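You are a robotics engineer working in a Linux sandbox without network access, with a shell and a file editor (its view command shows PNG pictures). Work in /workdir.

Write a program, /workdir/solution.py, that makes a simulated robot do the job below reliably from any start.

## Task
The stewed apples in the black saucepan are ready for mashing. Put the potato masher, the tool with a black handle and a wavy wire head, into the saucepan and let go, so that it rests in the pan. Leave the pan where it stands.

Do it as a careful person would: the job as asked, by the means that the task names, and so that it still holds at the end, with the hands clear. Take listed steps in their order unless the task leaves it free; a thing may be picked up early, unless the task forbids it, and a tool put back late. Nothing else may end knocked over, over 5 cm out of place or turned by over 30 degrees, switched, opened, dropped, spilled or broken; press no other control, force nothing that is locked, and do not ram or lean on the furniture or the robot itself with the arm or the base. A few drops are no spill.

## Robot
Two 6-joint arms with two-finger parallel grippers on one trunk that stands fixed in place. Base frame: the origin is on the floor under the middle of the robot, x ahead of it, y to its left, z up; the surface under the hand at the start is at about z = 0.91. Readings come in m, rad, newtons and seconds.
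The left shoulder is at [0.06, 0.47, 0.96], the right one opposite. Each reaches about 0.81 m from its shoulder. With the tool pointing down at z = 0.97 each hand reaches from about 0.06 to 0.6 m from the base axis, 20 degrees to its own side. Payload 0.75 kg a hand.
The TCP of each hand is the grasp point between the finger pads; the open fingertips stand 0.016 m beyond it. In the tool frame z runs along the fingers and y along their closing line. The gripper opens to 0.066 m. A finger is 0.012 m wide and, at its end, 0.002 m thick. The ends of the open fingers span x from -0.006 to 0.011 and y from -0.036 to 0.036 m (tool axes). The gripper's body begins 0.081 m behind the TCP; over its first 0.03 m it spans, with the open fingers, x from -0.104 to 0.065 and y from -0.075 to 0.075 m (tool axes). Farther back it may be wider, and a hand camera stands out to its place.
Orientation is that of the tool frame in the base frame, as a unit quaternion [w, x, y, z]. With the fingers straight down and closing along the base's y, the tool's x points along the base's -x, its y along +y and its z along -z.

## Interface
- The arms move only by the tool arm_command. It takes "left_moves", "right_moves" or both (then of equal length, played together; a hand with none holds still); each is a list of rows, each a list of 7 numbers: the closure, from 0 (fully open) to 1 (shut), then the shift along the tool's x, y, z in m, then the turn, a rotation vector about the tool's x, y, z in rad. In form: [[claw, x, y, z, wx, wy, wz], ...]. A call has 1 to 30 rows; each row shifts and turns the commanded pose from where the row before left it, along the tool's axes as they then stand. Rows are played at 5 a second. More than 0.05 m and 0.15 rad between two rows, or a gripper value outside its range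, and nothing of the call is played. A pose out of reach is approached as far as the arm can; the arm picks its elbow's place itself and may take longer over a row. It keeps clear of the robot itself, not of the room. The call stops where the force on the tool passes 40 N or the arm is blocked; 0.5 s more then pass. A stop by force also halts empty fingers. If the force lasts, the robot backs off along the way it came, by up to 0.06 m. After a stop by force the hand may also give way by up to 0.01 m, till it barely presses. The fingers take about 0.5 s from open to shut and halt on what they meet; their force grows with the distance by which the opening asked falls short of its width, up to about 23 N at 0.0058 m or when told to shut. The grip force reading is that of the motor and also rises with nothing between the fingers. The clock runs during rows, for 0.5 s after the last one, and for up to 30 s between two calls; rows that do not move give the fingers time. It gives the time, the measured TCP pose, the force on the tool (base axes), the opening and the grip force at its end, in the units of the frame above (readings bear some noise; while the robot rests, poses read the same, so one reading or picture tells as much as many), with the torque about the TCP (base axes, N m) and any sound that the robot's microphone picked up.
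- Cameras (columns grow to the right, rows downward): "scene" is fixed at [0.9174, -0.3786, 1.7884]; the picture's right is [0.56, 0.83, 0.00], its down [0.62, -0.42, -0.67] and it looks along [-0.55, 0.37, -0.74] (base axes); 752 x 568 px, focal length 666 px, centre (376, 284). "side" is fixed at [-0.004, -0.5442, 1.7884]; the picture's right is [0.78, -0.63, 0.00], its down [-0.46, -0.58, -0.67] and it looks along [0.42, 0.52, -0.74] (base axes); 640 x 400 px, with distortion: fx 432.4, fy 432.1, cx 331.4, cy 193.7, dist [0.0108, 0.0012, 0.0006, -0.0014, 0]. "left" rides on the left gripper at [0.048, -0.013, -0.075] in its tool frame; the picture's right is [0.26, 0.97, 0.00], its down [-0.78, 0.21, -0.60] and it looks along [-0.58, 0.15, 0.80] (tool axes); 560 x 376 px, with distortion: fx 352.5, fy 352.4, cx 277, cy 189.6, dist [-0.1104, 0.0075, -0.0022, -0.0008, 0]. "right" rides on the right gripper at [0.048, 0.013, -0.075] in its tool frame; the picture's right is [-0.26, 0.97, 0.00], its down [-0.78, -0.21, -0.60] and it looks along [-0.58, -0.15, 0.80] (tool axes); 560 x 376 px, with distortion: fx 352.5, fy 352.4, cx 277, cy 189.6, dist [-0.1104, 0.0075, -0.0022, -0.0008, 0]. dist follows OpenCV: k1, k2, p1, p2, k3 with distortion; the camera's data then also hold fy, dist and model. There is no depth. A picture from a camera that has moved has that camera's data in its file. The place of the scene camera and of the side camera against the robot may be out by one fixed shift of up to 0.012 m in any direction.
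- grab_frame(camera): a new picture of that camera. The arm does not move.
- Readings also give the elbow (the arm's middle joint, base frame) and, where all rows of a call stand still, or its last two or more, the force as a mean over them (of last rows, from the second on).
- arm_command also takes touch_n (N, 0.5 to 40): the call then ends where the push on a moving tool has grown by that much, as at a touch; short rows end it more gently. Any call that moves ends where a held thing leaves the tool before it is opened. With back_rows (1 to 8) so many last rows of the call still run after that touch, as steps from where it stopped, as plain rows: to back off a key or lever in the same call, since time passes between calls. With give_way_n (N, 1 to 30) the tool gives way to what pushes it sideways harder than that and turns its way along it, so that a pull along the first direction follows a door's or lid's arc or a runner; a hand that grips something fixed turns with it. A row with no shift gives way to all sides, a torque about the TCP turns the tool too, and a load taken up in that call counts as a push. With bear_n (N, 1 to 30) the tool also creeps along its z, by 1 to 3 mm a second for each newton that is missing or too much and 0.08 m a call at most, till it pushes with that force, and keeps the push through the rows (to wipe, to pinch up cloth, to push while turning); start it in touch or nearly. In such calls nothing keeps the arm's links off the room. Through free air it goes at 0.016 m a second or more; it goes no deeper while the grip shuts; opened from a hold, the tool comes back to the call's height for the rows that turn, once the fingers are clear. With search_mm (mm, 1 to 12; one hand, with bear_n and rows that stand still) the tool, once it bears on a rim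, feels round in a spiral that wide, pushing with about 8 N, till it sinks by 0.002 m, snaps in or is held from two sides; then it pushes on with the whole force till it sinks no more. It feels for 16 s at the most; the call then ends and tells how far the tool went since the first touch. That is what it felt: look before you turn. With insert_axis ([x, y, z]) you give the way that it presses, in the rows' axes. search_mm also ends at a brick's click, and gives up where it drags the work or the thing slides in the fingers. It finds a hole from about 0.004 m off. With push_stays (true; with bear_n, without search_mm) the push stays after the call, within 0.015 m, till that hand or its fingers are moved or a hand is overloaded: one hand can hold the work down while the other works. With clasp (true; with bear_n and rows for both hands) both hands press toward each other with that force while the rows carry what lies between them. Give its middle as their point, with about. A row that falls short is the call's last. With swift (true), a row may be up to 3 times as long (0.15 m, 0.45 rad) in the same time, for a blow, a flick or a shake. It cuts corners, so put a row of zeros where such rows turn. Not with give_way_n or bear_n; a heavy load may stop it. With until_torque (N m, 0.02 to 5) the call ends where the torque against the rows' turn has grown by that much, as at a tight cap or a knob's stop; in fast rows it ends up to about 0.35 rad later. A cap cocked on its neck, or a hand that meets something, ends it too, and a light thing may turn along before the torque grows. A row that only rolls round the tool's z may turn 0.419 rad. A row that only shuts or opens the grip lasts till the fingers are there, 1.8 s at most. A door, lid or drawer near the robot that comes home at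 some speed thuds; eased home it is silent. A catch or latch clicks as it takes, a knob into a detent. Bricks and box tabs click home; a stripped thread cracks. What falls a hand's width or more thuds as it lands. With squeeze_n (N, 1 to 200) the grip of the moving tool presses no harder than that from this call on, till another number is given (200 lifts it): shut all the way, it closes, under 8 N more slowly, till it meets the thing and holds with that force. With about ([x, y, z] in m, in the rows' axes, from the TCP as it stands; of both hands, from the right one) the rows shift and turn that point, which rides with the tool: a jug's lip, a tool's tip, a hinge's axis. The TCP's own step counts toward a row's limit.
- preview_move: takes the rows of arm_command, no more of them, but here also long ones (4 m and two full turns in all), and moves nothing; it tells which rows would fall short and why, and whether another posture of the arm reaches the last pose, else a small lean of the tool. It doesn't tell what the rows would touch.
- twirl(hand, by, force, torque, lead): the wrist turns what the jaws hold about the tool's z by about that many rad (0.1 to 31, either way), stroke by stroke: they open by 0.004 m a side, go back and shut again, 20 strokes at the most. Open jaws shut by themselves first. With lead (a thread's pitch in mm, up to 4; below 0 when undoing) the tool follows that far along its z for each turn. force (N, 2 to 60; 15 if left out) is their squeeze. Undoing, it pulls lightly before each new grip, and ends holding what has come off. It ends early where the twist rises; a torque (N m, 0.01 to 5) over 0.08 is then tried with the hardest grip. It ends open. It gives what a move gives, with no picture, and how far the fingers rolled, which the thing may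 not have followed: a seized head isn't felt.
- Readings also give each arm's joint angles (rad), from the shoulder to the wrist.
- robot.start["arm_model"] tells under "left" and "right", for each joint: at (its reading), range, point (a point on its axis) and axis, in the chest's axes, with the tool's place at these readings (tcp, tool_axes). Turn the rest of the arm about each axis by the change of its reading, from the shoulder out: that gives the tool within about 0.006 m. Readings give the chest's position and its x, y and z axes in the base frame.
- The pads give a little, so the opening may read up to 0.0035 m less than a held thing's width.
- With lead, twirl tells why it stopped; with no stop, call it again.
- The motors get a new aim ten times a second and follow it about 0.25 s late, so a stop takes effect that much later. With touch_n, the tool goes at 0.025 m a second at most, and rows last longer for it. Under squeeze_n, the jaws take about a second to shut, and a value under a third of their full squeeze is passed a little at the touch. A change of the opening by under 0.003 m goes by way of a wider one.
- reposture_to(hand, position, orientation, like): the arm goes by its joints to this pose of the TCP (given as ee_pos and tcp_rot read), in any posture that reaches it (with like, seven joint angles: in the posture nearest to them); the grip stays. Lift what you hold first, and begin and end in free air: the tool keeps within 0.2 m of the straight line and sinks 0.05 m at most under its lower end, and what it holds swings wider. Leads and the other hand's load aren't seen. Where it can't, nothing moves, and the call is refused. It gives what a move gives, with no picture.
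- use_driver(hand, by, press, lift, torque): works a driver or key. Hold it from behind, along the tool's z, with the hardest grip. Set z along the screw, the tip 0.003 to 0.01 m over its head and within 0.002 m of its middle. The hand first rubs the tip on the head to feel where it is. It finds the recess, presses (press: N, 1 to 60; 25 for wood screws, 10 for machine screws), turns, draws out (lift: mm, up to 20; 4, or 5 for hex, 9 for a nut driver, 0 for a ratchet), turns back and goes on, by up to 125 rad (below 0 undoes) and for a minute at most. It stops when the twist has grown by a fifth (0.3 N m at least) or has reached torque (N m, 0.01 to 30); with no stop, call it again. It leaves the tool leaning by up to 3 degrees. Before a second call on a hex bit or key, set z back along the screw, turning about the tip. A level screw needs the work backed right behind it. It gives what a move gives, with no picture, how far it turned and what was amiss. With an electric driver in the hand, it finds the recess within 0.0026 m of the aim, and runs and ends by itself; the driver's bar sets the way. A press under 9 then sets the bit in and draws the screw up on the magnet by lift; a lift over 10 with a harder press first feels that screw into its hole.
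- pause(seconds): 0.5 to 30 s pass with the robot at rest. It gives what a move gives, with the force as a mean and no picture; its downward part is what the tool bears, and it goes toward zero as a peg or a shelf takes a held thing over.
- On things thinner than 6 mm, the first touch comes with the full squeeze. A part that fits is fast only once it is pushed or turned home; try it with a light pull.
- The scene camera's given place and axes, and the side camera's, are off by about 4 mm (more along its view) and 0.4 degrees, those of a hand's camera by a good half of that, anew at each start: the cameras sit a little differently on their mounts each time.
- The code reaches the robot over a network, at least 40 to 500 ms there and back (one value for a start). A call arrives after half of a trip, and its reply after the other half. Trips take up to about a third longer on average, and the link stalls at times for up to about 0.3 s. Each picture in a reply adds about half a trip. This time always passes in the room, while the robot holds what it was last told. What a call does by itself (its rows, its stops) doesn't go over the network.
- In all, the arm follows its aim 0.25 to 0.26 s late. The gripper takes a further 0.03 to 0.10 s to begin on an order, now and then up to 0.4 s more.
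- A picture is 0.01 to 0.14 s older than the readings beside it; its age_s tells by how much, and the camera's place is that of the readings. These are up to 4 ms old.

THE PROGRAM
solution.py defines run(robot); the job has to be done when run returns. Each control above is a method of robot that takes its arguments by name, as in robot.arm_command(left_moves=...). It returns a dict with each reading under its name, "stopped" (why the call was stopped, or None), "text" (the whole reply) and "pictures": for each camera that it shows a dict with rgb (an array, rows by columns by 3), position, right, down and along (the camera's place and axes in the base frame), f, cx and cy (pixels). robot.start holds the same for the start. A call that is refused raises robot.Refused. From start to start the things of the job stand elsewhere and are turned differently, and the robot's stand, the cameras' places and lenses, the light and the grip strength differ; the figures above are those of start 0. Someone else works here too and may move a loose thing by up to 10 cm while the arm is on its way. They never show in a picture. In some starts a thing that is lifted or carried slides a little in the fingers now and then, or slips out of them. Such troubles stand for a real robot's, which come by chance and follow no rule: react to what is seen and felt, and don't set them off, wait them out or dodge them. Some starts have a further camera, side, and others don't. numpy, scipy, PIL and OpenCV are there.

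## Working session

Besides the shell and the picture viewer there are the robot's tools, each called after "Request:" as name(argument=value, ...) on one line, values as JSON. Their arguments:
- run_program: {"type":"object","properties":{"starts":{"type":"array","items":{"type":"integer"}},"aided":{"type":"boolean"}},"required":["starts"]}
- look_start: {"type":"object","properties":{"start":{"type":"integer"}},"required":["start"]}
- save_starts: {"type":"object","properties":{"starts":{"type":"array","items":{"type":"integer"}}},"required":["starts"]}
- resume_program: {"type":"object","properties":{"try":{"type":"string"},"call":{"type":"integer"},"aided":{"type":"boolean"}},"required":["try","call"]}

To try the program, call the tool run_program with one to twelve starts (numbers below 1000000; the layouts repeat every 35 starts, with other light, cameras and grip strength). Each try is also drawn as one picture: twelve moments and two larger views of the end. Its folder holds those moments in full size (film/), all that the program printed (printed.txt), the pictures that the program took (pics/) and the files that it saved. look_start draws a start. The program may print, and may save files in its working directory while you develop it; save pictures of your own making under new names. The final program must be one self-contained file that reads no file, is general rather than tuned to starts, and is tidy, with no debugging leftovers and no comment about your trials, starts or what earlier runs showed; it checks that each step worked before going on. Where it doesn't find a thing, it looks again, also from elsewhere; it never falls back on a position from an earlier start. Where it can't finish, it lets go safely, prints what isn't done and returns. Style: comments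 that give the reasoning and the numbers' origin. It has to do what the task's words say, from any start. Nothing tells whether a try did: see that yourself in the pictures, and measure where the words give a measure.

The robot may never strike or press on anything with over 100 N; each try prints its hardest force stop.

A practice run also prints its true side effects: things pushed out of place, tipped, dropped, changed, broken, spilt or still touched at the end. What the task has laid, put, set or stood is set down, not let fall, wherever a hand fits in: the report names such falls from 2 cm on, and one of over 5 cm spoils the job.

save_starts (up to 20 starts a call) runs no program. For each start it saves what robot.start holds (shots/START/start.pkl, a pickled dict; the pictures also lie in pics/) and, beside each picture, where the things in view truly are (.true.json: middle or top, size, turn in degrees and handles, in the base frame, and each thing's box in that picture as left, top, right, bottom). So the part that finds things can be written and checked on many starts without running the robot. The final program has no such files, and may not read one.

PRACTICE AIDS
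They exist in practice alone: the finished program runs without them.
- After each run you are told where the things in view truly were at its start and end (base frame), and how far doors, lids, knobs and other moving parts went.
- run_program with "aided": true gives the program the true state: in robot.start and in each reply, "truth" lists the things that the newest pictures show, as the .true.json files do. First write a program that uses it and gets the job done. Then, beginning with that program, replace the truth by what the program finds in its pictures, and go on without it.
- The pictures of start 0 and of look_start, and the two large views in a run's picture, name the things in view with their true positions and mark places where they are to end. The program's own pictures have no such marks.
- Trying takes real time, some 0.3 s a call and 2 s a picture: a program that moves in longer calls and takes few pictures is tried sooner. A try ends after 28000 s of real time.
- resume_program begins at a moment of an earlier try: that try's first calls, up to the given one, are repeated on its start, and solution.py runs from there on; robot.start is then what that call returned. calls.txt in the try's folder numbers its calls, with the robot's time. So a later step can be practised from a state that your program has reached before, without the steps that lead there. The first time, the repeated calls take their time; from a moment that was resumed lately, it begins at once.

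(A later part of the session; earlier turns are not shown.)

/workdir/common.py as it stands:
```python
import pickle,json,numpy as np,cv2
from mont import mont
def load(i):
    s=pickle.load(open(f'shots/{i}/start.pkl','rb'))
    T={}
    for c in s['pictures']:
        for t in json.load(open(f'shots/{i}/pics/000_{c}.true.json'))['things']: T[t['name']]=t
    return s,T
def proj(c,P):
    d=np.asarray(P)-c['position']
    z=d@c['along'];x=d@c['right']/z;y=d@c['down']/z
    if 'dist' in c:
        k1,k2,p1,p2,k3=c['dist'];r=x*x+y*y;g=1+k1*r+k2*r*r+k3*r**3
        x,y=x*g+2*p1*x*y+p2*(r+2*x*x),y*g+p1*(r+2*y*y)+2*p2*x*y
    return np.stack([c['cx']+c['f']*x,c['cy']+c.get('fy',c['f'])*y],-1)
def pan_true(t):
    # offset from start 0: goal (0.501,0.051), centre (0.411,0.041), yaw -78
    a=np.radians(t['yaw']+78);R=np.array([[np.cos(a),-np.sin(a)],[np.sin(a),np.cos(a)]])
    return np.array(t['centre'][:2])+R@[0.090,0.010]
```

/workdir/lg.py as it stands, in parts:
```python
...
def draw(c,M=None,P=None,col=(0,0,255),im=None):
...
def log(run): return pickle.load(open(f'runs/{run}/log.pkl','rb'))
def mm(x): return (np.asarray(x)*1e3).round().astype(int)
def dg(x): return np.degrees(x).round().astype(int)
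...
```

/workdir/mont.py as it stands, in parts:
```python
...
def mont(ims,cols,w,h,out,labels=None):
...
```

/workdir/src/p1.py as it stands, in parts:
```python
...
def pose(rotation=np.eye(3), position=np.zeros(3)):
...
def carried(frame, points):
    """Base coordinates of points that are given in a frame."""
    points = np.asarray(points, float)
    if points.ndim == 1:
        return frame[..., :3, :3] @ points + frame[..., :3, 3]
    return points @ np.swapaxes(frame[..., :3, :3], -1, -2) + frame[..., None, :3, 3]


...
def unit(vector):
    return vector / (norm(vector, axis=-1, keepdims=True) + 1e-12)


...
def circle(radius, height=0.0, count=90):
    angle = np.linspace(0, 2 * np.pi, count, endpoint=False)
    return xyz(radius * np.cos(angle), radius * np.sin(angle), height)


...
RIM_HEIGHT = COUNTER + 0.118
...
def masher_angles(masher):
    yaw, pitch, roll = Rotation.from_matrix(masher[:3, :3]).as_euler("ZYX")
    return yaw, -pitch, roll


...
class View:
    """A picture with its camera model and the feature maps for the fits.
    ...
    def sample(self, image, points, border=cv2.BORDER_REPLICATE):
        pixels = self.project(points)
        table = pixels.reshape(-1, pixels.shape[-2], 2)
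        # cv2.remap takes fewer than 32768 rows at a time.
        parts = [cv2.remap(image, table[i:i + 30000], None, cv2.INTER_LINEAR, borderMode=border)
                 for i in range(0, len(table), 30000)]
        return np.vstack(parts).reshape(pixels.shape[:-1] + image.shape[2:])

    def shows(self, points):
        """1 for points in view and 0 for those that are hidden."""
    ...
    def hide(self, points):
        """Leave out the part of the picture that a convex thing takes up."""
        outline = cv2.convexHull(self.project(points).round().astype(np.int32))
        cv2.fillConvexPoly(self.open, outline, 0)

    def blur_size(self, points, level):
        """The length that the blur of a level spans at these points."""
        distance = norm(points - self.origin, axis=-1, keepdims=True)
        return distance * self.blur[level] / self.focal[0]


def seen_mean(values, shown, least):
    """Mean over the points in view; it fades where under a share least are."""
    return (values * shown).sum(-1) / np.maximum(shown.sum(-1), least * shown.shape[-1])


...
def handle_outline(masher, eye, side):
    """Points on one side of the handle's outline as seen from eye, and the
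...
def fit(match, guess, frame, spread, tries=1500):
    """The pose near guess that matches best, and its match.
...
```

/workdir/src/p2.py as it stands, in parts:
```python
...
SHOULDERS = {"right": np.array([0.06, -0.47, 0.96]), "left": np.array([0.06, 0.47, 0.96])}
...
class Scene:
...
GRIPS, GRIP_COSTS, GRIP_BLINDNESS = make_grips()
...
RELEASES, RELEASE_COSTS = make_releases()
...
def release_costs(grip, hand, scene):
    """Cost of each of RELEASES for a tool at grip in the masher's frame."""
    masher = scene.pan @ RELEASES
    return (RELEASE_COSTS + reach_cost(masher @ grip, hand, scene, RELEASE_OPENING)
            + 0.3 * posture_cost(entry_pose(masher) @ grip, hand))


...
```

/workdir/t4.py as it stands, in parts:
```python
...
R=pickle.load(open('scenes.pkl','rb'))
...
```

Request:
resume_program(try="runs/009_start24", call=39, aided=true)

```text
start 24: the program ran to its end; ended at 128 s after 4 calls; force stops 0; side effects: none; picture: runs/012_start24/film.png
truly, at the start (base frame, m): potato masher middle [0.665, -0.158, 0.939], turned -77.0 degrees; saucepan middle [0.398, -0.026, 0.981], turned 2.0 degrees; blender plug middle [0.63, 0.447, 0.978], turned 0.0 degrees; back right burner knob middle [0.617, -0.415, 0.926], turned to 0.0 degrees (shut 0.0, open 245.0); lid middle [0.6, 0.68, 1.002], turned 90.0 degrees; honey jar middle [0.6, 0.68, 0.958], turned 90.0 degrees; front right burner knob middle [0.617, -0.315, 0.926], turned to 230.0 degrees (shut 0.0, open 245.0)
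truly, at the end (base frame, m): potato masher middle [0.372, 0.088, 1.017], turned 94.0 degrees; saucepan middle [0.398, -0.026, 0.981], turned 2.0 degrees; blender plug middle [0.63, 0.447, 0.978], turned 0.0 degrees; blender rotor middle [0.693, 0.154, 0.942], turned to 0.0 degrees (shut 0.0, open 360.0); lid middle [0.6, 0.68, 1.002], turned 90.0 degrees; honey jar middle [0.6, 0.68, 0.958], turned 90.0 degrees
truly, parts that move: back right burner knob turns from 0 (shut) to 245 (open) degrees: 0 at the start, 0 to 0 on the way, 0 at the end; front right burner knob turns from 0 (shut) to 245 (open) degrees: 230 at the start, 230 to 230 on the way, 230 at the end; blender rotor turns from 0 (shut) to 360 (open) degrees: 0 at the start, 0 to 0 on the way, 0 at the end
before [0.361, 0.065, 1.036] 65.0 [0.398, -0.026, 0.981]
opened [0.372, 0.088, 1.017] 94.0 [0.398, -0.026, 0.981]
```

```bash
cd /workdir
cat > rimset.py <<'EOF'
# collects hand pictures of the pan from the logs -> rims.pkl
from lg import *
import glob
S=[]
for d in sorted(glob.glob('runs/0*/log.pkl')):
    run=d.split('/')[1]
    if int(run[:3])<7: continue
    L=log(run);A=None
    for i,e in enumerate(L):
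        if e.get('kind')=='follow':A=e['after']
        if e.get('kind')=='arm_command' and A: A=dict(A,opening=e['reply'][A['hand']+'_gripper_width'])
        if e.get('kind')=='grab_frame' and e['args']['camera'] in('left','right') and ('pan' in e['where'] or 'put_in' in e['where']):
            T={t['name']:t for t in e['reply'].get('truth',[])}
            if 'saucepan' not in T: continue
            f=L[i+1] if L[i+1]['kind'].startswith('fit') else None
            S.append(dict(run=run,n=e['n'],where=e['where'],pic=e['reply']['pictures'][A['hand']],arm=A,pan=pan_true(T['saucepan']),masher=T.get('potato masher'),fit=f and f['out'],guess=f and f['args'][1]))
pickle.dump(S,open('rims.pkl','wb'))
from collections import Counter
print(Counter(s['where'] for s in S))
EOF
python rimset.py; python - <<'EOF'
from lg import *
S=[s for s in pickle.load(open('rims.pkl','rb')) if 'pan' in s['where']]
seen=set();I=[];lab=[]
for s in S:
    if s['run'] in seen: continue
    seen.add(s['run']);I.append(s['pic']['rgb'][...,::-1].copy());lab.append(s['run'][1:3]+'_'+s['run'][9:]+' %.2f'%s['fit'][1])
mont(I,4,490,329,'v/z.png',lab)
EOF
```

```text
Counter({'put_in/sight_held/look': 24, 'put_in/look': 10, 'step/measure_pan/look': 10, 'step/put_in/sight_held/look': 10, 'sight_pan/look': 9, 'step/put_in/look': 5})
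```

View /workdir/v/z.png

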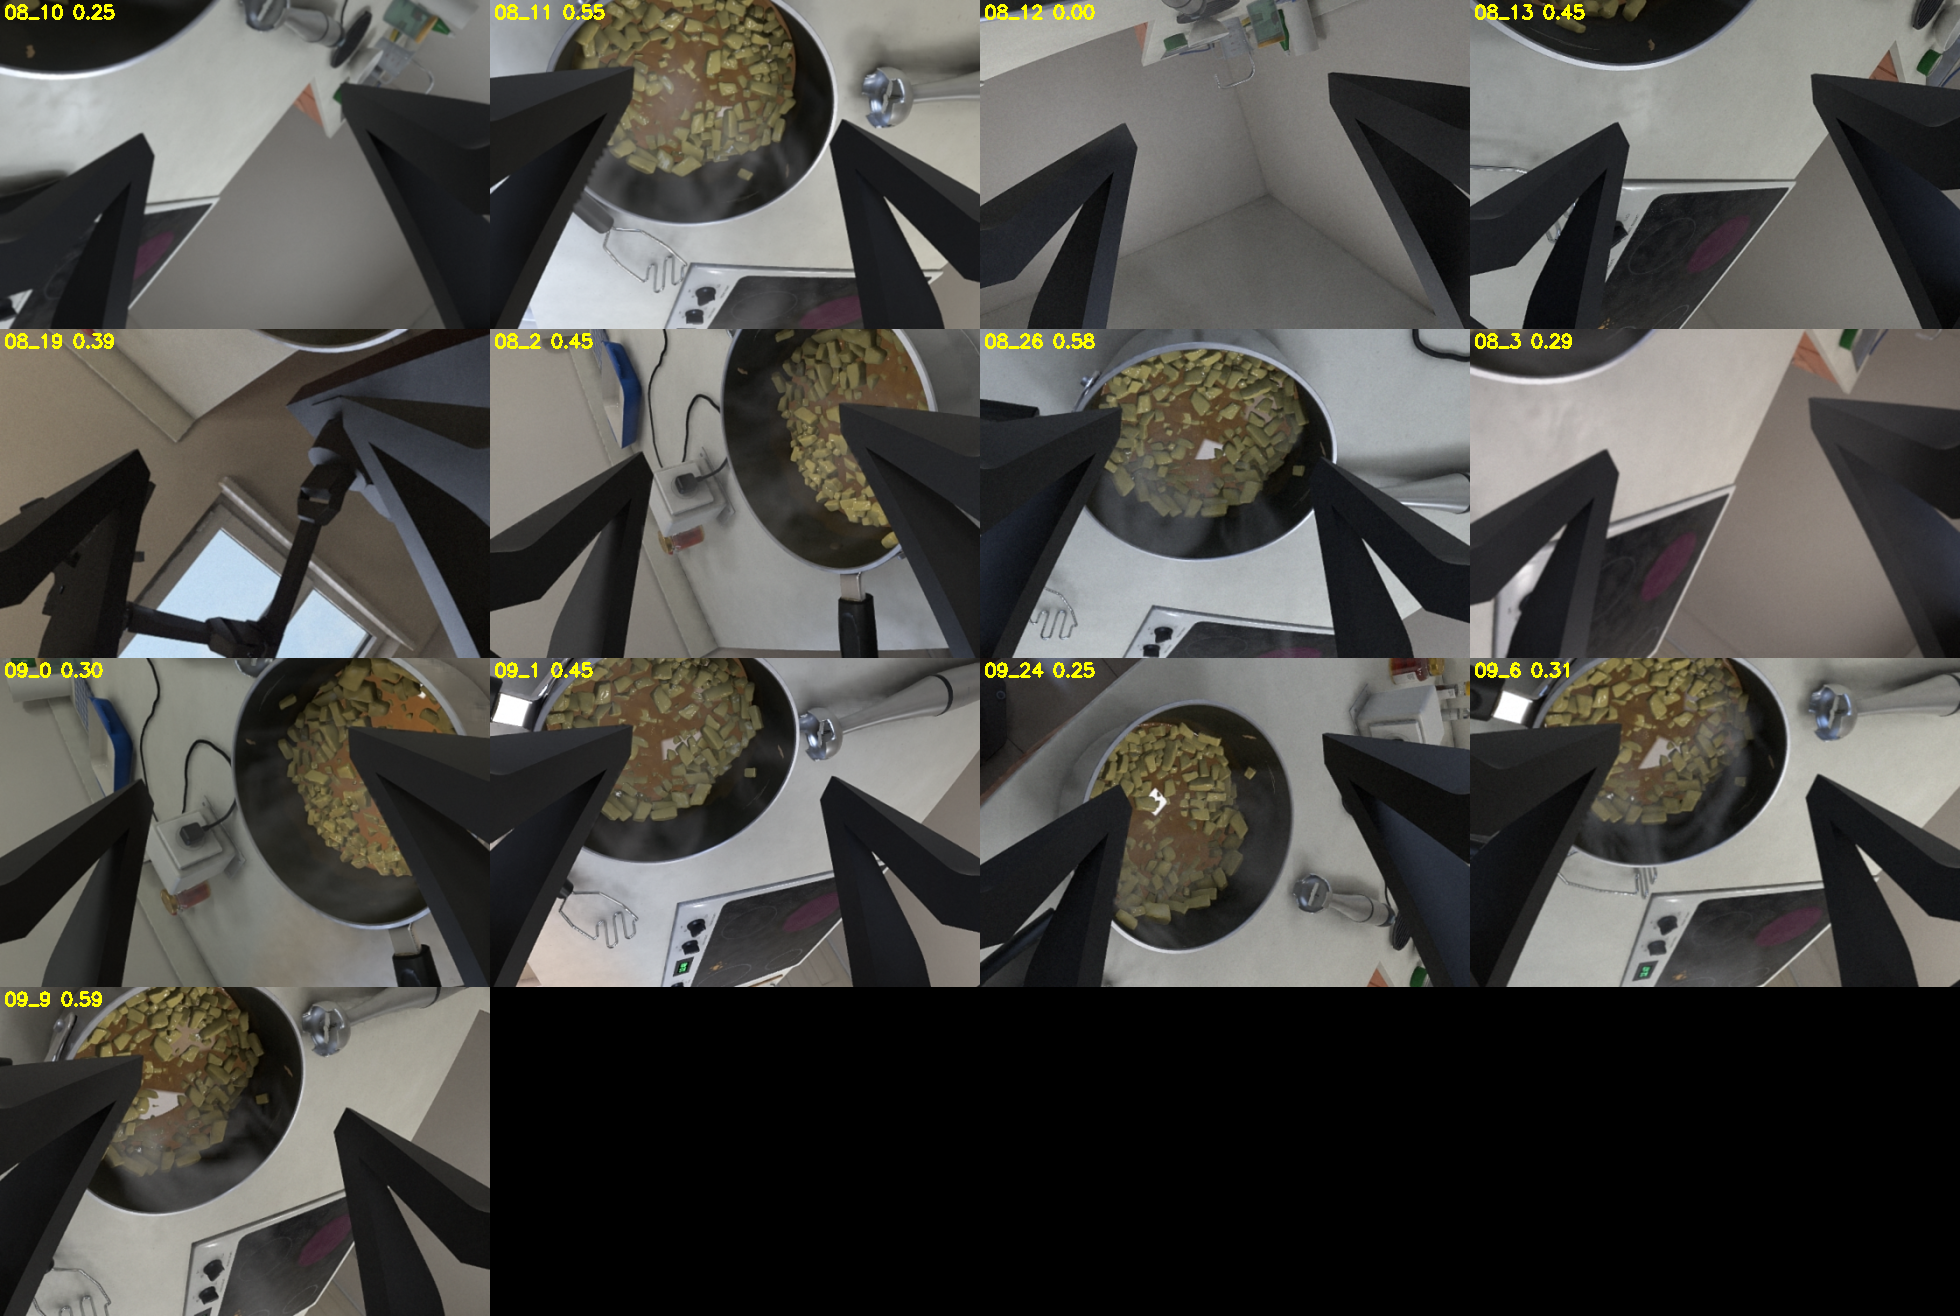

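```bash
cd /workdir && cat > t8.py <<'EOF'
from lg import *
S=[s for s in pickle.load(open('rims.pkl','rb')) if 'pan' in s['where'] and not (s['run'][:3]=='008' and s['run'][9:] in('10','12','13','19','3'))]
RI=0.099
def inner(view,pan,level=2):
    centre = pan[..., None, :3, 3]
    points = carried(pan, circle(RI))
    tangent = np.cross(pan[..., None, :3, 2], points - centre)
    outward = unit(np.cross(points - view.origin, tangent))
    step = 1.5 * view.blur_size(points, level) * outward
    a,b=(view.sample(view.blues[level], points + k * step) for k in (-1, 1))
    return seen_mean(np.tanh((b-a)/0.8), view.shows(points+step)*view.shows(points-step), 0.45)
I=[];lab=[];prof=[]
for s in S:
    A=s['arm'];v=View(s['pic'],A['tool'],A['opening'])
    P,m=fit(lambda p,l:inner(v,p,l),s['guess'],pose(position=A['tool'][:3,3]),[.012,.012,.006,.04,.04,0])
    print(s['run'],s['n'],'%.2f'%m,'fixed',mm(s['guess'][:2,3]-s['pan']),'old',mm(s['fit'][0][:3,3]-[*s['pan'],RIM_HEIGHT]),'new',mm(P[:3,3]-[*s['pan'],RIM_HEIGHT]),dg(P[:2,2]))
    r=np.arange(.089,.115,.0005);pts=np.array([carried(P,circle(x,count=360)) for x in r])
    im=v.sample(np.ascontiguousarray(s['pic']['rgb'][...,::-1]),pts)*v.shows(pts)[...,None]
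    prof.append(im.astype(np.uint8))
im=np.vstack([np.hstack(prof[i:i+2]) for i in range(0,len(prof)-1,2)])
cv2.imwrite('v/z.png',cv2.resize(im,None,fx=2,fy=2))
EOF
export OMP_NUM_THREADS=1; python t8.py
```

```text
008_start11 24 0.82 fixed [ 0 -1] old [-12   7   2] new [-13   7   1] [3 1]
008_start2 4 0.79 fixed [-14   0] old [  2 -15 -14] new [  2 -13 -17] [2 1]
008_start26 23 0.80 fixed [-7  7] old [-2  2 -2] new [-2  1 -3] [1 0]
009_start0 6 0.78 fixed [-3  4] old [  3 -10   0] new [ 2 -8 -7] [0 0]
009_start1 26 0.84 fixed [9 2] old [-3  7 -2] new [-1  6 -9] [ 0 -3]
009_start24 23 0.79 fixed [-4 -3] old [  1 -11   2] new [  4 -12 -12] [0 3]
009_start24 66 0.86 fixed [-4 -3] old [  8 -21  -9] new [  9 -20 -13] [0 4]
009_start24 110 0.87 fixed [-4 -3] old [  9 -21  -8] new [  9 -20 -13] [0 4]
009_start24 155 0.87 fixed [-4 -3] old [  4 -11  -7] new [  5 -12 -12] [0 3]
009_start24 181 0.85 fixed [-4 -3] old [  2 -12   1] new [  5 -14 -12] [1 3]
009_start24 206 0.85 fixed [-4 -3] old [  3 -15  -3] new [  5 -14 -12] [1 3]
009_start6 6 0.83 fixed [ 2 -1] old [-5  8  4] new [-7  1 -6] [3 0]
009_start9 23 0.74 fixed [-3 -3] old [ 0 -1  3] new [ 3 -5  2] [2 2]
```

View /workdir/v/z.png

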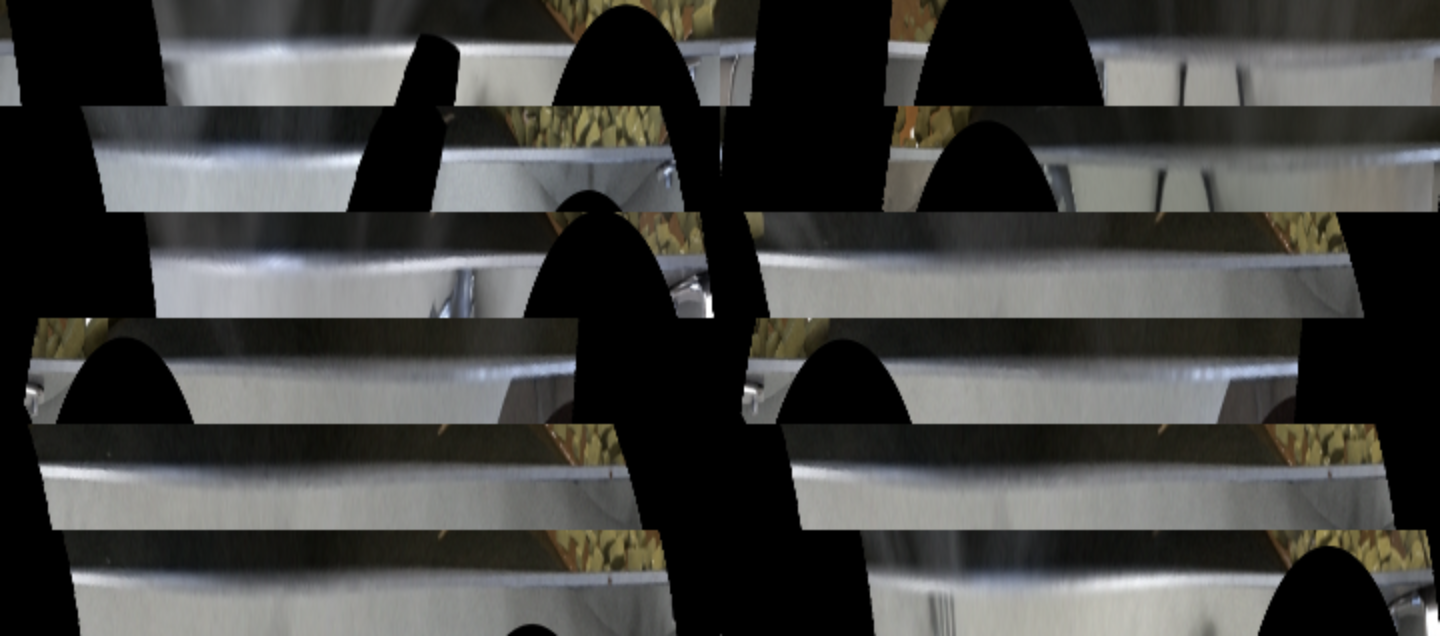

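```bash
cd /workdir && cat > t8.py <<'EOF'
from lg import *
S=[s for s in pickle.load(open('rims.pkl','rb')) if 'held' in s['where'] and inv(s['arm']['held'])[0,0]>0]
RI=0.099
def inner(view,pan,level=2):
    centre = pan[..., None, :3, 3]
    points = carried(pan, circle(RI,count=180))
    tangent = np.cross(pan[..., None, :3, 2], points - centre)
    outward = unit(np.cross(points - view.origin, tangent))
    step = 1.5 * view.blur_size(points, level) * outward
    a,b=(view.sample(view.blues[level], points + k * step) for k in (-1, 1))
    return seen_mean(np.tanh((b-a)/0.8), view.shows(points+step)*view.shows(points-step), 0.3)
I=[];lab=[];prof=[]
for s in S:
    A=s['arm'];v=View(s['pic'],A['tool'],A['opening']);M=s['fit'][0]
    v.hide(np.vstack([p+.002*o for p,o in (handle_outline(M,v.origin,k) for k in(-1,1))]))
    g=pose(position=[*s['pan'],RIM_HEIGHT])
    P,m=fit(lambda p,l:inner(v,p,l),g,pose(position=A['tool'][:3,3]),[.012,.012,.006,.04,.04,0])
    em=carried(M,[.125,0,.0065])-s['masher']['centre']
    print(s['run'],s['n'],'%.2f'%m,'masher',mm(em),'pan',mm(P[:3,3]-g[:3,3]),dg(P[:2,2]),'along',mm((P[:2,3]-g[:2,3]-em[:2])@unit(M[:2,0])))
    I.append(draw(s['pic'],None,P,(0,255,0)));lab.append(s['run'][1:3]+'_'+s['run'][9:]+' %.2f'%m)
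mont(I,5,392,263,'v/z.png',lab)
EOF
export OMP_NUM_THREADS=1; python t8.py
```

```text
007_start0 30 0.68 masher [-1 -1 -4] pan [ 2 -6 -8] [1 2] along 6
007_start0 32 0.56 masher [ 1 -3 -2] pan [ 2 -9 -4] [0 1] along 5
007_start0 34 0.21 masher [ 0 -2 -3] pan [  1 -10  -4] [1 1] along 8
007_start0 38 0.26 masher [ 0 -2 -2] pan [ 2 -7 -5] [1 1] along 5
007_start22 33 0.19 masher [-3  0  4] pan [ -7  29 -11] [ 0 -4] along 28
007_start22 35 0.57 masher [-3 -1  4] pan [-4  2 -6] [-2 -2] along 3
007_start22 37 0.45 masher [-2 -1  5] pan [ 0  2 -6] [ 0 -1] along 3
007_start22 39 0.63 masher [-1 -2  0] pan [-3 -1 -5] [ 0 -1] along 2
008_start11 37 0.74 masher [-5 11  3] pan [-15   7  -5] [2 0] along -3
008_start11 41 0.47 masher [-4 11  6] pan [-7 10  0] [3 1] along -1
008_start2 16 0.85 masher [ 10 -14  -8] pan [  3 -18 -12] [2 2] along 4
008_start2 20 0.75 masher [  9 -11  -7] pan [  8 -16 -13] [2 1] along 5
008_start26 36 0.33 masher [-2  1  1] pan [-2  3 -4] [ 0 -2] along 2
008_start26 40 0.42 masher [-2  1  3] pan [  0 -11  -8] [ 0 -2] along -11
009_start0 16 0.40 masher [ 2 -2 -4] pan [  0 -10   0] [2 1] along 7
009_start0 20 0.13 masher [ 2 -3 -3] pan [-4 -1 -6] [0 2] along -4
009_start1 36 0.57 masher [-3 -4  1] pan [ 6  2 -4] [ 1 -1] along -11
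009_start1 40 0.42 masher [-3 -4  3] pan [  6  -7 -15] [ 3 -1] along -5
009_start24 34 0.53 masher [ 8 -6 -7] pan [  7 -14  -9] [1 3] along 2
009_start24 38 0.00 masher [ 6 -8 -4] pan [0 0 0] [0 0] along 6
009_start6 16 0.52 masher [-1  6 -2] pan [-6  0 -6] [0 1] along -5
009_start6 20 0.48 masher [ 0  7 -1] pan [-8 -4 -5] [ 1 -1] along -10
009_start9 33 0.50 masher [-1  3  4] pan [ 1 -2  5] [0 2] along -5
009_start9 37 0.45 masher [0 2 3] pan [  6 -14   0] [1 0] along -17
```

View /workdir/v/z.png

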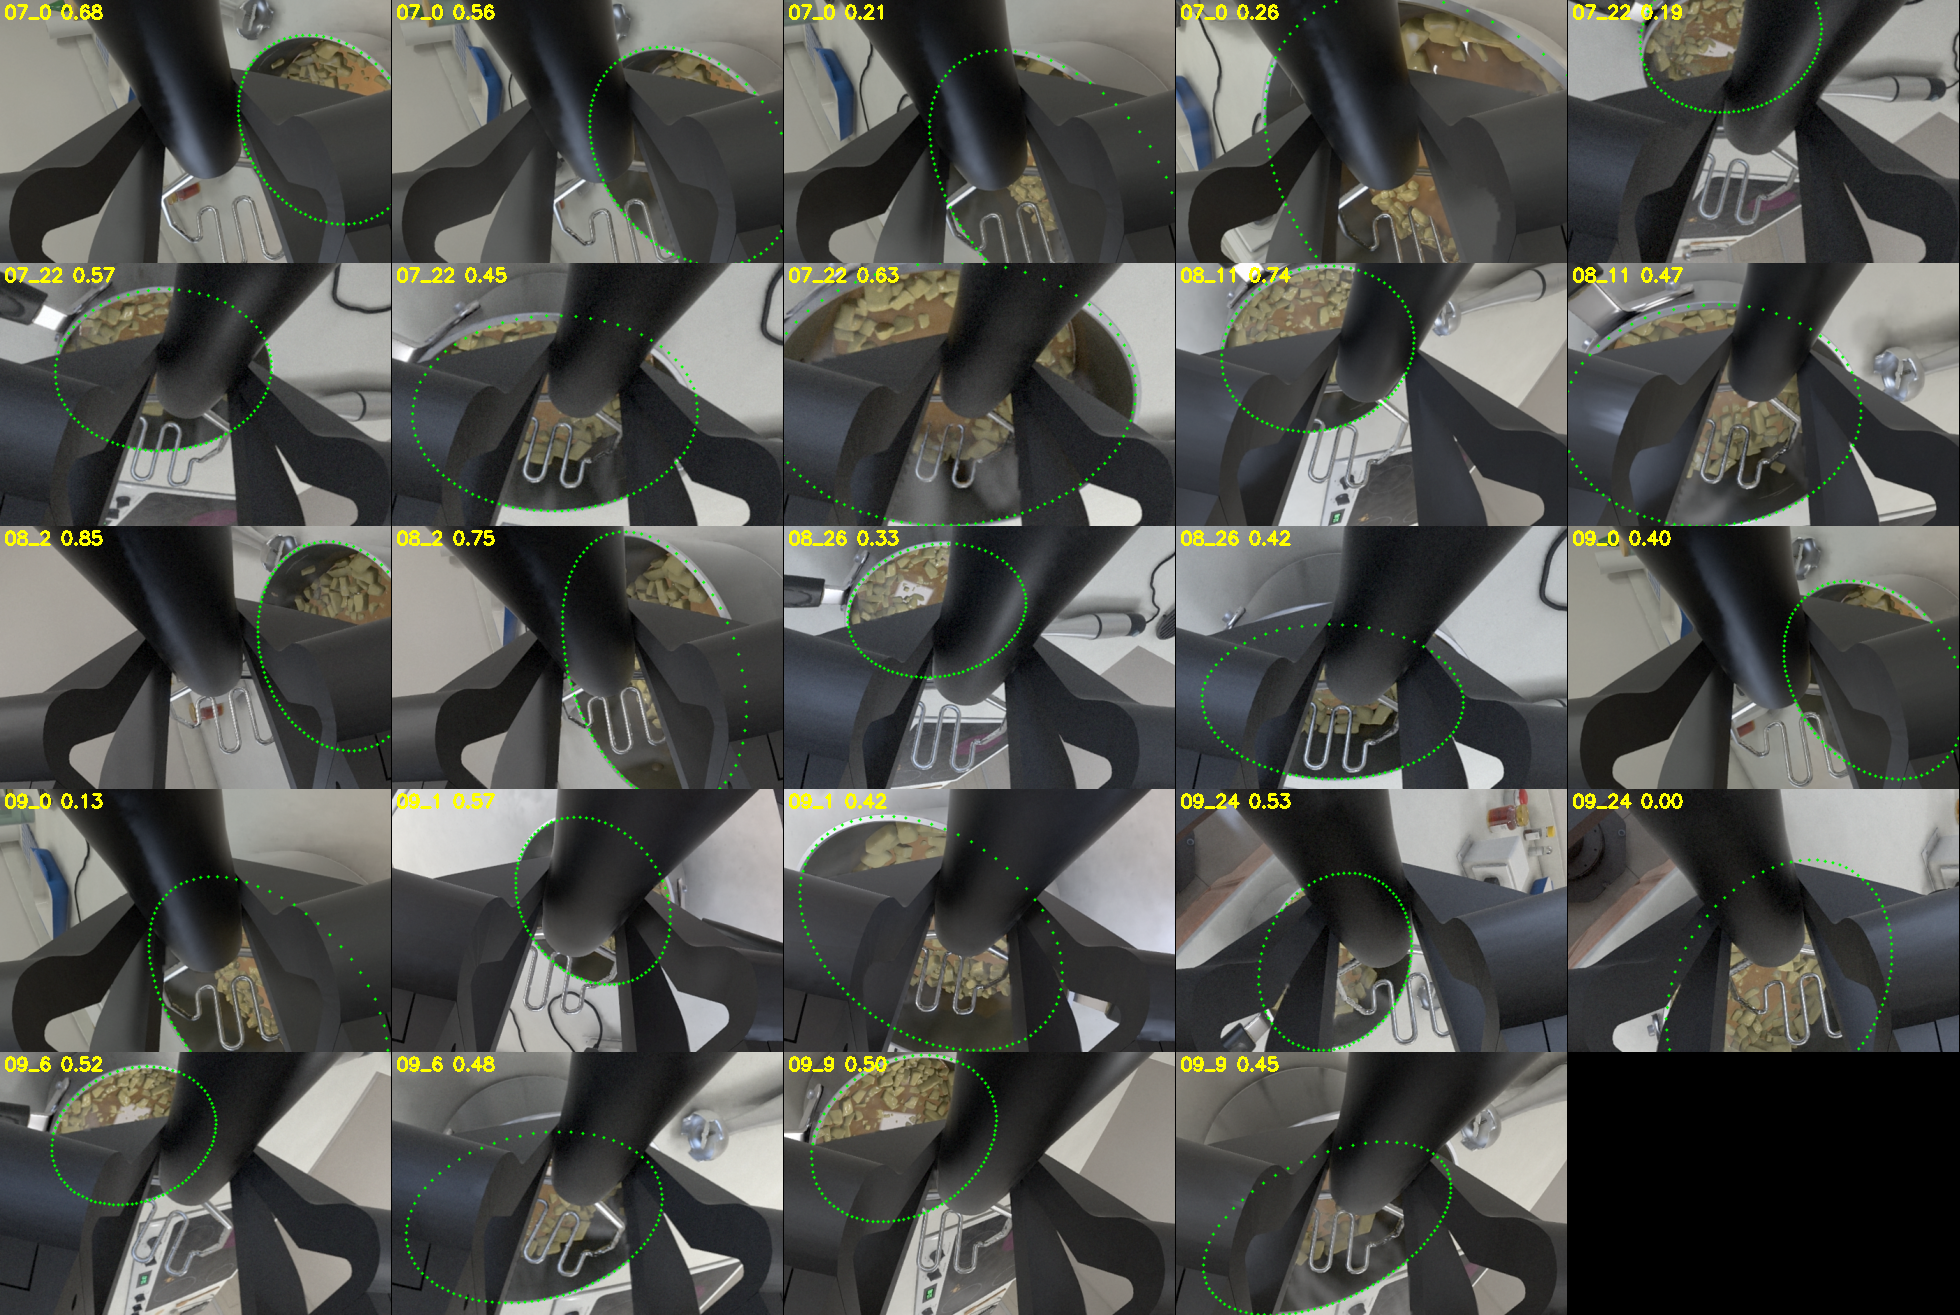

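```bash
cd /workdir && cat > t9.py <<'EOF'
from t4 import *
roll=np.array([abs(masher_angles(r)[2]) for r in RELEASES])
for i in range(35):
    sc=Scene(*R[i][:3]);o='%2d %s %4d '%(i,sc.pan[:2,3],np.degrees(masher_angles(sc.pan)[0]))
    for h in SHOULDERS:
        G=np.flatnonzero(np.isfinite(GRIP_BLINDNESS))
        C=np.array([release_costs(GRIPS[g],h,sc)+GRIP_COSTS[g]+GRIP_BLINDNESS[g] for g in G])
        side=np.degrees(np.arcsin(abs((RELEASES[None]@GRIPS[G][:,None])[...,2,1])))
        o+=h[0]+' '+' '.join('%4.1f'%C[side<a].min() for a in(11,21,31,41,70))+' | '
    print(o)
EOF
export OMP_NUM_THREADS=1; python t9.py
```

```text
 0 [0.5  0.06]  169 r  inf  inf  inf  1.7  1.5 | l  1.2  0.6  0.6  0.6  0.6 | 
 1 [0.55 0.16]  156 r  inf  inf  inf  inf  inf | l  0.8  0.4  0.4  0.4  0.4 | 
 2 [0.55 0.07]  163 r  inf  inf  inf  inf  2.4 | l  inf  2.3  1.1  0.9  0.9 | 
 3 [0.5  0.05]  144 r  inf  inf  inf  1.5  1.5 | l  3.2  1.3  0.7  0.7  0.7 | 
 4 [0.51 0.11]  -22 r  inf  inf  inf  inf  2.5 | l  0.2  0.2  0.2  0.2  0.2 | 
 5 [0.5 0.1]  156 r  inf  inf  inf  inf  2.3 | l  0.4  0.3  0.3  0.3  0.3 | 
 6 [0.5  0.09]  162 r  inf  inf  inf  5.6  1.8 | l  0.4  0.4  0.4  0.4  0.4 | 
 7 [0.58 0.15]  156 r  inf  inf  inf  inf  inf | l  2.0  1.0  0.6  0.6  0.6 | 
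 8 [0.5  0.04]  163 r  inf  inf  inf  1.4  1.3 | l  1.6  0.9  0.6  0.6  0.6 | 
 9 [0.59 0.15]  163 r  inf  inf  inf  inf  inf | l  inf  1.5  0.8  0.8  0.8 | 
10 [0.4  0.09]   75 r  inf  inf  2.4  1.2  1.2 | l  0.0  0.0  0.0  0.0  0.0 | 
11 [0.49 0.17]  129 r  inf  inf  inf  inf  6.3 | l  0.0  0.0  0.0  0.0  0.0 | 
12 [0.43 0.02]   69 r  2.5  1.1  0.7  0.7  0.7 | l  0.2  0.2  0.2  0.2  0.2 | 
13 [0.42 0.04]   92 r  inf  1.9  1.0  0.8  0.8 | l  0.0  0.0  0.0  0.0  0.0 | 
14 [0.5  0.05]  141 r  inf  inf  inf  1.4  1.3 | l  2.1  1.0  0.6  0.6  0.6 | 
15 [0.43 0.03]   79 r  inf  1.6  0.9  0.8  0.8 | l  0.2  0.2  0.2  0.2  0.2 | 
16 [0.46 0.11]  111 r  inf  inf  inf  6.4  1.8 | l  0.0  0.0  0.0  0.0  0.0 | 
17 [ 0.56 -0.05]  142 r  inf  inf  2.2  1.1  1.1 | l  inf  inf  inf  inf  2.3 | 
18 [0.4  0.14]  166 r  inf  inf  inf  3.9  1.6 | l  0.0  0.0  0.0  0.0  0.0 | 
19 [0.39 0.11] -112 r  inf  inf  5.8  1.6  1.4 | l  0.0  0.0  0.0  0.0  0.0 | 
20 [0.49 0.08]  157 r  inf  inf  inf  2.4  1.6 | l  0.5  0.4  0.4  0.4  0.4 | 
21 [0.44 0.09]   81 r  inf  inf  inf  1.4  1.3 | l  0.0  0.0  0.0  0.0  0.0 | 
22 [0.5  0.13]  165 r  inf  inf  inf  inf  3.1 | l  0.1  0.1  0.1  0.1  0.1 | 
23 [0.5  0.12]   88 r  inf  inf  inf  inf  2.6 | l  0.0  0.0  0.0  0.0  0.0 | 
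24 [0.4  0.06] -109 r  inf  2.4  1.1  0.9  0.9 | l  0.0  0.0  0.0  0.0  0.0 | 
25 [0.5 0.1]  130 r  inf  inf  inf  inf  2.3 | l  0.4  0.3  0.3  0.3  0.3 | 
26 [0.5  0.24]  180 r  inf  inf  inf  inf  inf | l  0.0  0.0  0.0  0.0  0.0 | 
27 [0.35 0.11]   55 r  inf  inf  1.8  1.0  1.0 | l  0.0  0.0  0.0  0.0  0.0 | 
28 [0.5  0.18]  135 r  inf  inf  inf  inf  9.6 | l  0.0  0.0  0.0  0.0  0.0 | 
29 [0.44 0.05]   76 r  inf  inf  2.0  1.0  1.0 | l  0.1  0.1  0.1  0.1  0.1 | 
30 [0.52 0.04]  177 r  inf  inf  inf  1.9  1.6 | l  inf  1.8  1.0  0.9  0.9 | 
31 [0.51 0.15]  177 r  inf  inf  inf  inf  5.1 | l  0.0  0.0  0.0  0.0  0.0 | 
32 [ 0.55 -0.04] -177 r  inf  inf  2.2  1.1  1.1 | l  inf  inf  inf  5.3  1.7 | 
33 [0.48 0.06]  124 r  inf  inf  inf  1.5  1.4 | l  0.8  0.4  0.4  0.4  0.4 | 
34 [0.5  0.04]  156 r  inf  inf  6.9  1.4  1.3 | l  1.7  0.8  0.6  0.6  0.6 | 
```

```bash
cd /workdir && export OMP_NUM_THREADS=1; python lg.py -p -f -i 009_start5 | head -12 | cut -c1-180; python - <<'EOF'
import cv2
im=cv2.imread('/workdir/v/z.png');cv2.imwrite('/workdir/v/z.png',im[:263,:392*3])
EOF
```

```text
== 009_start5
3 step/drag/close_on/travel r [ 522 -193 1059] err [-1 -3 -3] [-1  1  0] lag [ 2 -1 -5  5 -7 -4] F [-15. -11.  -7.] w 66 
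    4 step/drag/close_on/sight_masher/fit_masher match 0.59 [ 734 -224  924] d [ -3 -12  -8] [-54  -8  -1]
5 step/drag/close_on r [ 636 -105  993] err [0 1 1] [0 0 0] lag [-3  1 -5 10 -5 -3] F [-10.  -5.   1.] w 66 
    6 step/drag/close_on/sight_masher/fit_masher match 0.16 [ 732 -225  919] d [-2 -1 -5] [-54  -9  -2]
7 recover/travel r [ 301 -470 1158] err [-2  2  6] [ 1 -2  1] lag [ -3 -13   8  -1   3   8] F [10.  2.  8.] w 66 
10 step/drag/close_on/travel r [ 532 -190 1071] err [ 0  0 -1] [0 0 0] lag [ 3 -2 -3  3 -8 -1] F [-18. -10.  -7.] w 66 
    11 step/drag/close_on/sight_masher/fit_masher match 0.60 [ 734 -220  921] d [ -9  -8 -16] [-55  -8   1]
12 step/drag/close_on r [ 637 -101  992] err [ 0  0 -2] [0 0 0] lag [ 3 -5 -3  5 -8  7] F [-18. -11.  -1.] w 66 
    13 step/drag/close_on/sight_masher/fit_masher match 0.15 [ 731 -226  917] d [-3 -6 -4] [-54  -9   1]
14 recover/travel r [ 301 -470 1158] err [ 1  2 -1] [0 0 0] lag [ -9 -16   6   3   3  -2] F [11.  1.  7.] w 66 
17 step/drag/close_on/travel r [ 521 -193 1060] err [-1 -1  3] [0 0 0] lag [  2   2  -6   7 -11  -1] F [-16. -11.  -7.] w 66 
```

View /workdir/v/z.png

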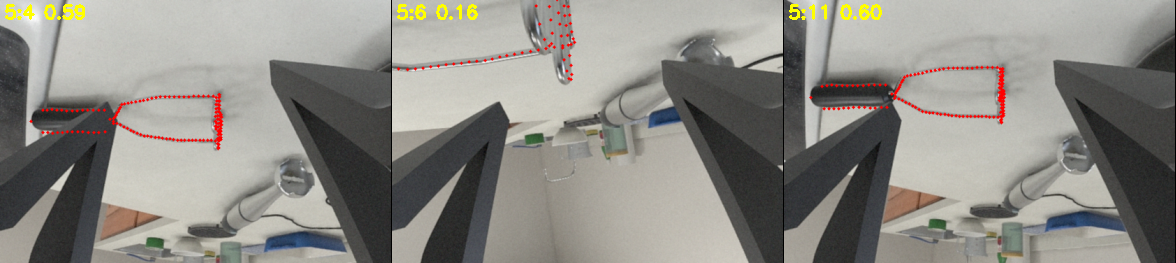

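```bash
cd /workdir && cat > t10.py <<'EOF'
from lg import *
import glob
D=[]
for d in sorted(glob.glob('runs/0*/log.pkl')):
    run=d.split('/')[1]
    if int(run[:3])<7: continue
    L=log(run);F=[]
    for e in L:
        if e['kind']=='follow':A=e['after']
        if e['kind']=='fit' and 'sight_masher' in e['where']: F.append((A['tool'],e['args'][1],*e['out'],e['args'][3][0]))
    for a,b in zip(F,F[1:]):
        if a[4]>.008 and b[4]<.008 and b[3]>.25:
            E=a[2][:3,:3]@a[1][:3,:3].T;t=a[0][:3,3];p=carried(a[2],.158*X);q=carried(b[2],.158*X)
            step=b[0][:3,3]-t
            corr=step-E@step
            print(run,dg(Rotation.from_matrix(E).as_rotvec()),mm(q-p),mm(corr),mm(q-p-corr),'z',mm(q[2]));D.append([q-p,q-p-corr,q-p-.7*corr])
print(np.sqrt((np.array(D)**2).mean(0))*1e3,np.mean(D,0)*1e3)
EOF
export OMP_NUM_THREADS=1; python t10.py
```

```text
007_start0 [ 0  2 -3] [-2  3  2] [2 2 1] [-4  0  1] z 933
007_start0 [ 0  2 -2] [1 3 2] [2 2 2] [-2  1  0] z 933
007_start13 [-3  1 -2] [-4 -2 -1] [1 4 0] [-5 -6 -2] z 930
007_start13 [-2  1 -2] [-4 -1 -4] [1 3 0] [-5 -4 -4] z 927
007_start13 [-4  1 -2] [-4 -2 -2] [1 5 1] [-5 -6 -2] z 930
007_start22 [1 1 0] [1 2 3] [ 1 -1  1] [0 2 2] z 933
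007_start22 [ 3 -3 -4] [-2  1  0] [-1  1 -1] [-1  0  2] z 937
008_start10 [ 2 -1 -1] [ 2 -1  0] [-1 -1 -2] [3 0 1] z 932
008_start10 [ 0 -1 -1] [2 0 0] [-1  2 -1] [ 3 -2  1] z 932
008_start11 [-2  0 -3] [-6 17  1] [-4  9  1] [-2  8  0] z 928
008_start11 [1 3 0] [12  3  3] [ 5 -3  5] [ 7  6 -2] z 928
008_start12 [-2 -2  2] [6 3 0] [-3 -2 -4] [9 6 5] z 934
008_start13 [-2 -2 -2] [-3 -3 -4] [-3  3  1] [ 0 -7 -5] z 926
008_start19 [-6 -1  1] [1 5 2] [-2  8 -1] [ 3 -3  2] z 934
008_start19 [-5 -1  1] [-3  5  1] [-1  6 -1] [-2 -2  2] z 933
008_start2 [ 0  2 -1] [7 1 1] [3 1 3] [ 4  0 -2] z 930
008_start26 [-1 -3  1] [-4 -2 -2] [-3  1 -1] [ 0 -3 -1] z 926
008_start26 [1 0 2] [-2  0  4] [-3 -3  2] [1 3 2] z 933
008_start3 [ 4  0 -1] [ 6 -7 -3] [ 0 -3  0] [ 5 -4 -4] z 927
008_start3 [ 1  1 -1] [ 3 -7  0] [1 1 2] [ 2 -7 -2] z 930
008_start3 [ 3  4 -1] [ 1 -3 -2] [ 5 -4 -2] [-4  1  1] z 927
009_start0 [-1  2 -2] [0 7 4] [3 6 4] [-3  1  0] z 929
009_start1 [ 0  0 -1] [-1  3  1] [0 0 0] [-1  3  1] z 928
009_start1 [ 3 -2 -1] [-1 -4  1] [-1 -4  3] [ 0  0 -2] z 924
009_start24 [-3  3  1] [10  0  3] [4 4 8] [ 6 -4 -5] z 923
009_start24 [-3  3  3] [5 5 6] [6 4 4] [-1  1  2] z 930
009_start6 [-1  4  0] [7 2 1] [6 2 5] [ 1  0 -4] z 922
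009_start9 [0 0 4] [1 0 1] [ 2 -2  0] [-1  2  0] z 927
009_start9 [-2  2  3] [-3  4  1] [-3  1 -2] [0 4 3] z 935
[[4.547 4.686 2.361]
 [3.519 3.828 2.559]
 [3.616 3.735 2.166]] [[ 0.828  1.017  0.592]
 [ 0.297 -0.384 -0.338]
 [ 0.457  0.036 -0.059]]
```

```bash
cd /workdir && export OMP_NUM_THREADS=1; python - <<'EOF'
from lg import *
import glob
for d in sorted(glob.glob('runs/0*/log.pkl')):
    run=d.split('/')[1]
    if int(run[:3])<7: continue
    L=log(run);T=None
    for e in L:
        if e['kind']=='grab_frame':
            t={t['name']:t for t in e['reply'].get('truth',[])}
            if 'potato masher' in t and 'saucepan' in t: T=t
    m=T['potato masher'];loc=[e for e in L if e['kind']=='locate']
    print(run,m['centre'],m['tilt'],m['foot_top_z'],'m',mm(norm(m['centre'][:2]-pan_true(T['saucepan']))),loc and ('%.2f'%loc[-1]['out'][1],dg(masher_angles(loc[-1]['out'][0]['masher']))))
EOF
```

```text
007_start0 [0.511, 0.021, 1.013] 42 [0.909, 1.118] m 32 []
007_start11 [0.519, -0.082, 0.939] 1 [0.905, 0.974] m 250 []
007_start13 [0.379, -0.223, 0.939] 1 [0.905, 0.974] m 267 []
007_start22 [0.49, 0.172, 1.016] 26 [0.928, 1.105] m 29 []
008_start10 [0.372, -0.023, 1.014] 46 [0.899, 1.13] m 118 []
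008_start11 [0.495, 0.2, 1.017] 28 [0.924, 1.11] m 33 []
008_start12 [0.4, 0.053, 1.011] 99 [0.918, 1.104] m 34 []
008_start13 [0.391, 0.05, 1.019] 24 [0.935, 1.103] m 32 []
008_start19 [0.358, 0.129, 1.014] 29 [0.921, 1.106] m 36 []
008_start2 [0.573, 0.038, 1.019] 30 [0.925, 1.112] m 33 []
008_start26 [0.485, 0.272, 1.018] 30 [0.923, 1.112] m 45 []
008_start3 [0.517, 0.031, 1.017] 27 [0.927, 1.108] m 33 []
009_start0 [0.51, 0.018, 1.016] 37 [0.917, 1.116] m 36 ('0.50', array([-56,  23,  26]))
009_start1 [0.512, 0.137, 1.016] 29 [0.923, 1.109] m 38 ('0.51', array([-142,   24,    7]))
009_start24 [0.242, -0.073, 0.056] 117 [0.0, 0.112] m 212 ('0.33', array([ -1,  -2, -15]))
009_start5 [0.722, -0.186, 0.941] 0 [0.909, 0.974] m 366 ('0.45', array([-50,  -3,   0]))
009_start6 [0.487, 0.12, 1.016] 45 [0.912, 1.119] m 32 ('0.54', array([104,  24, -38]))
009_start9 [0.592, 0.181, 1.015] 28 [0.923, 1.107] m 31 ('0.45', array([95, 25,  7]))
```

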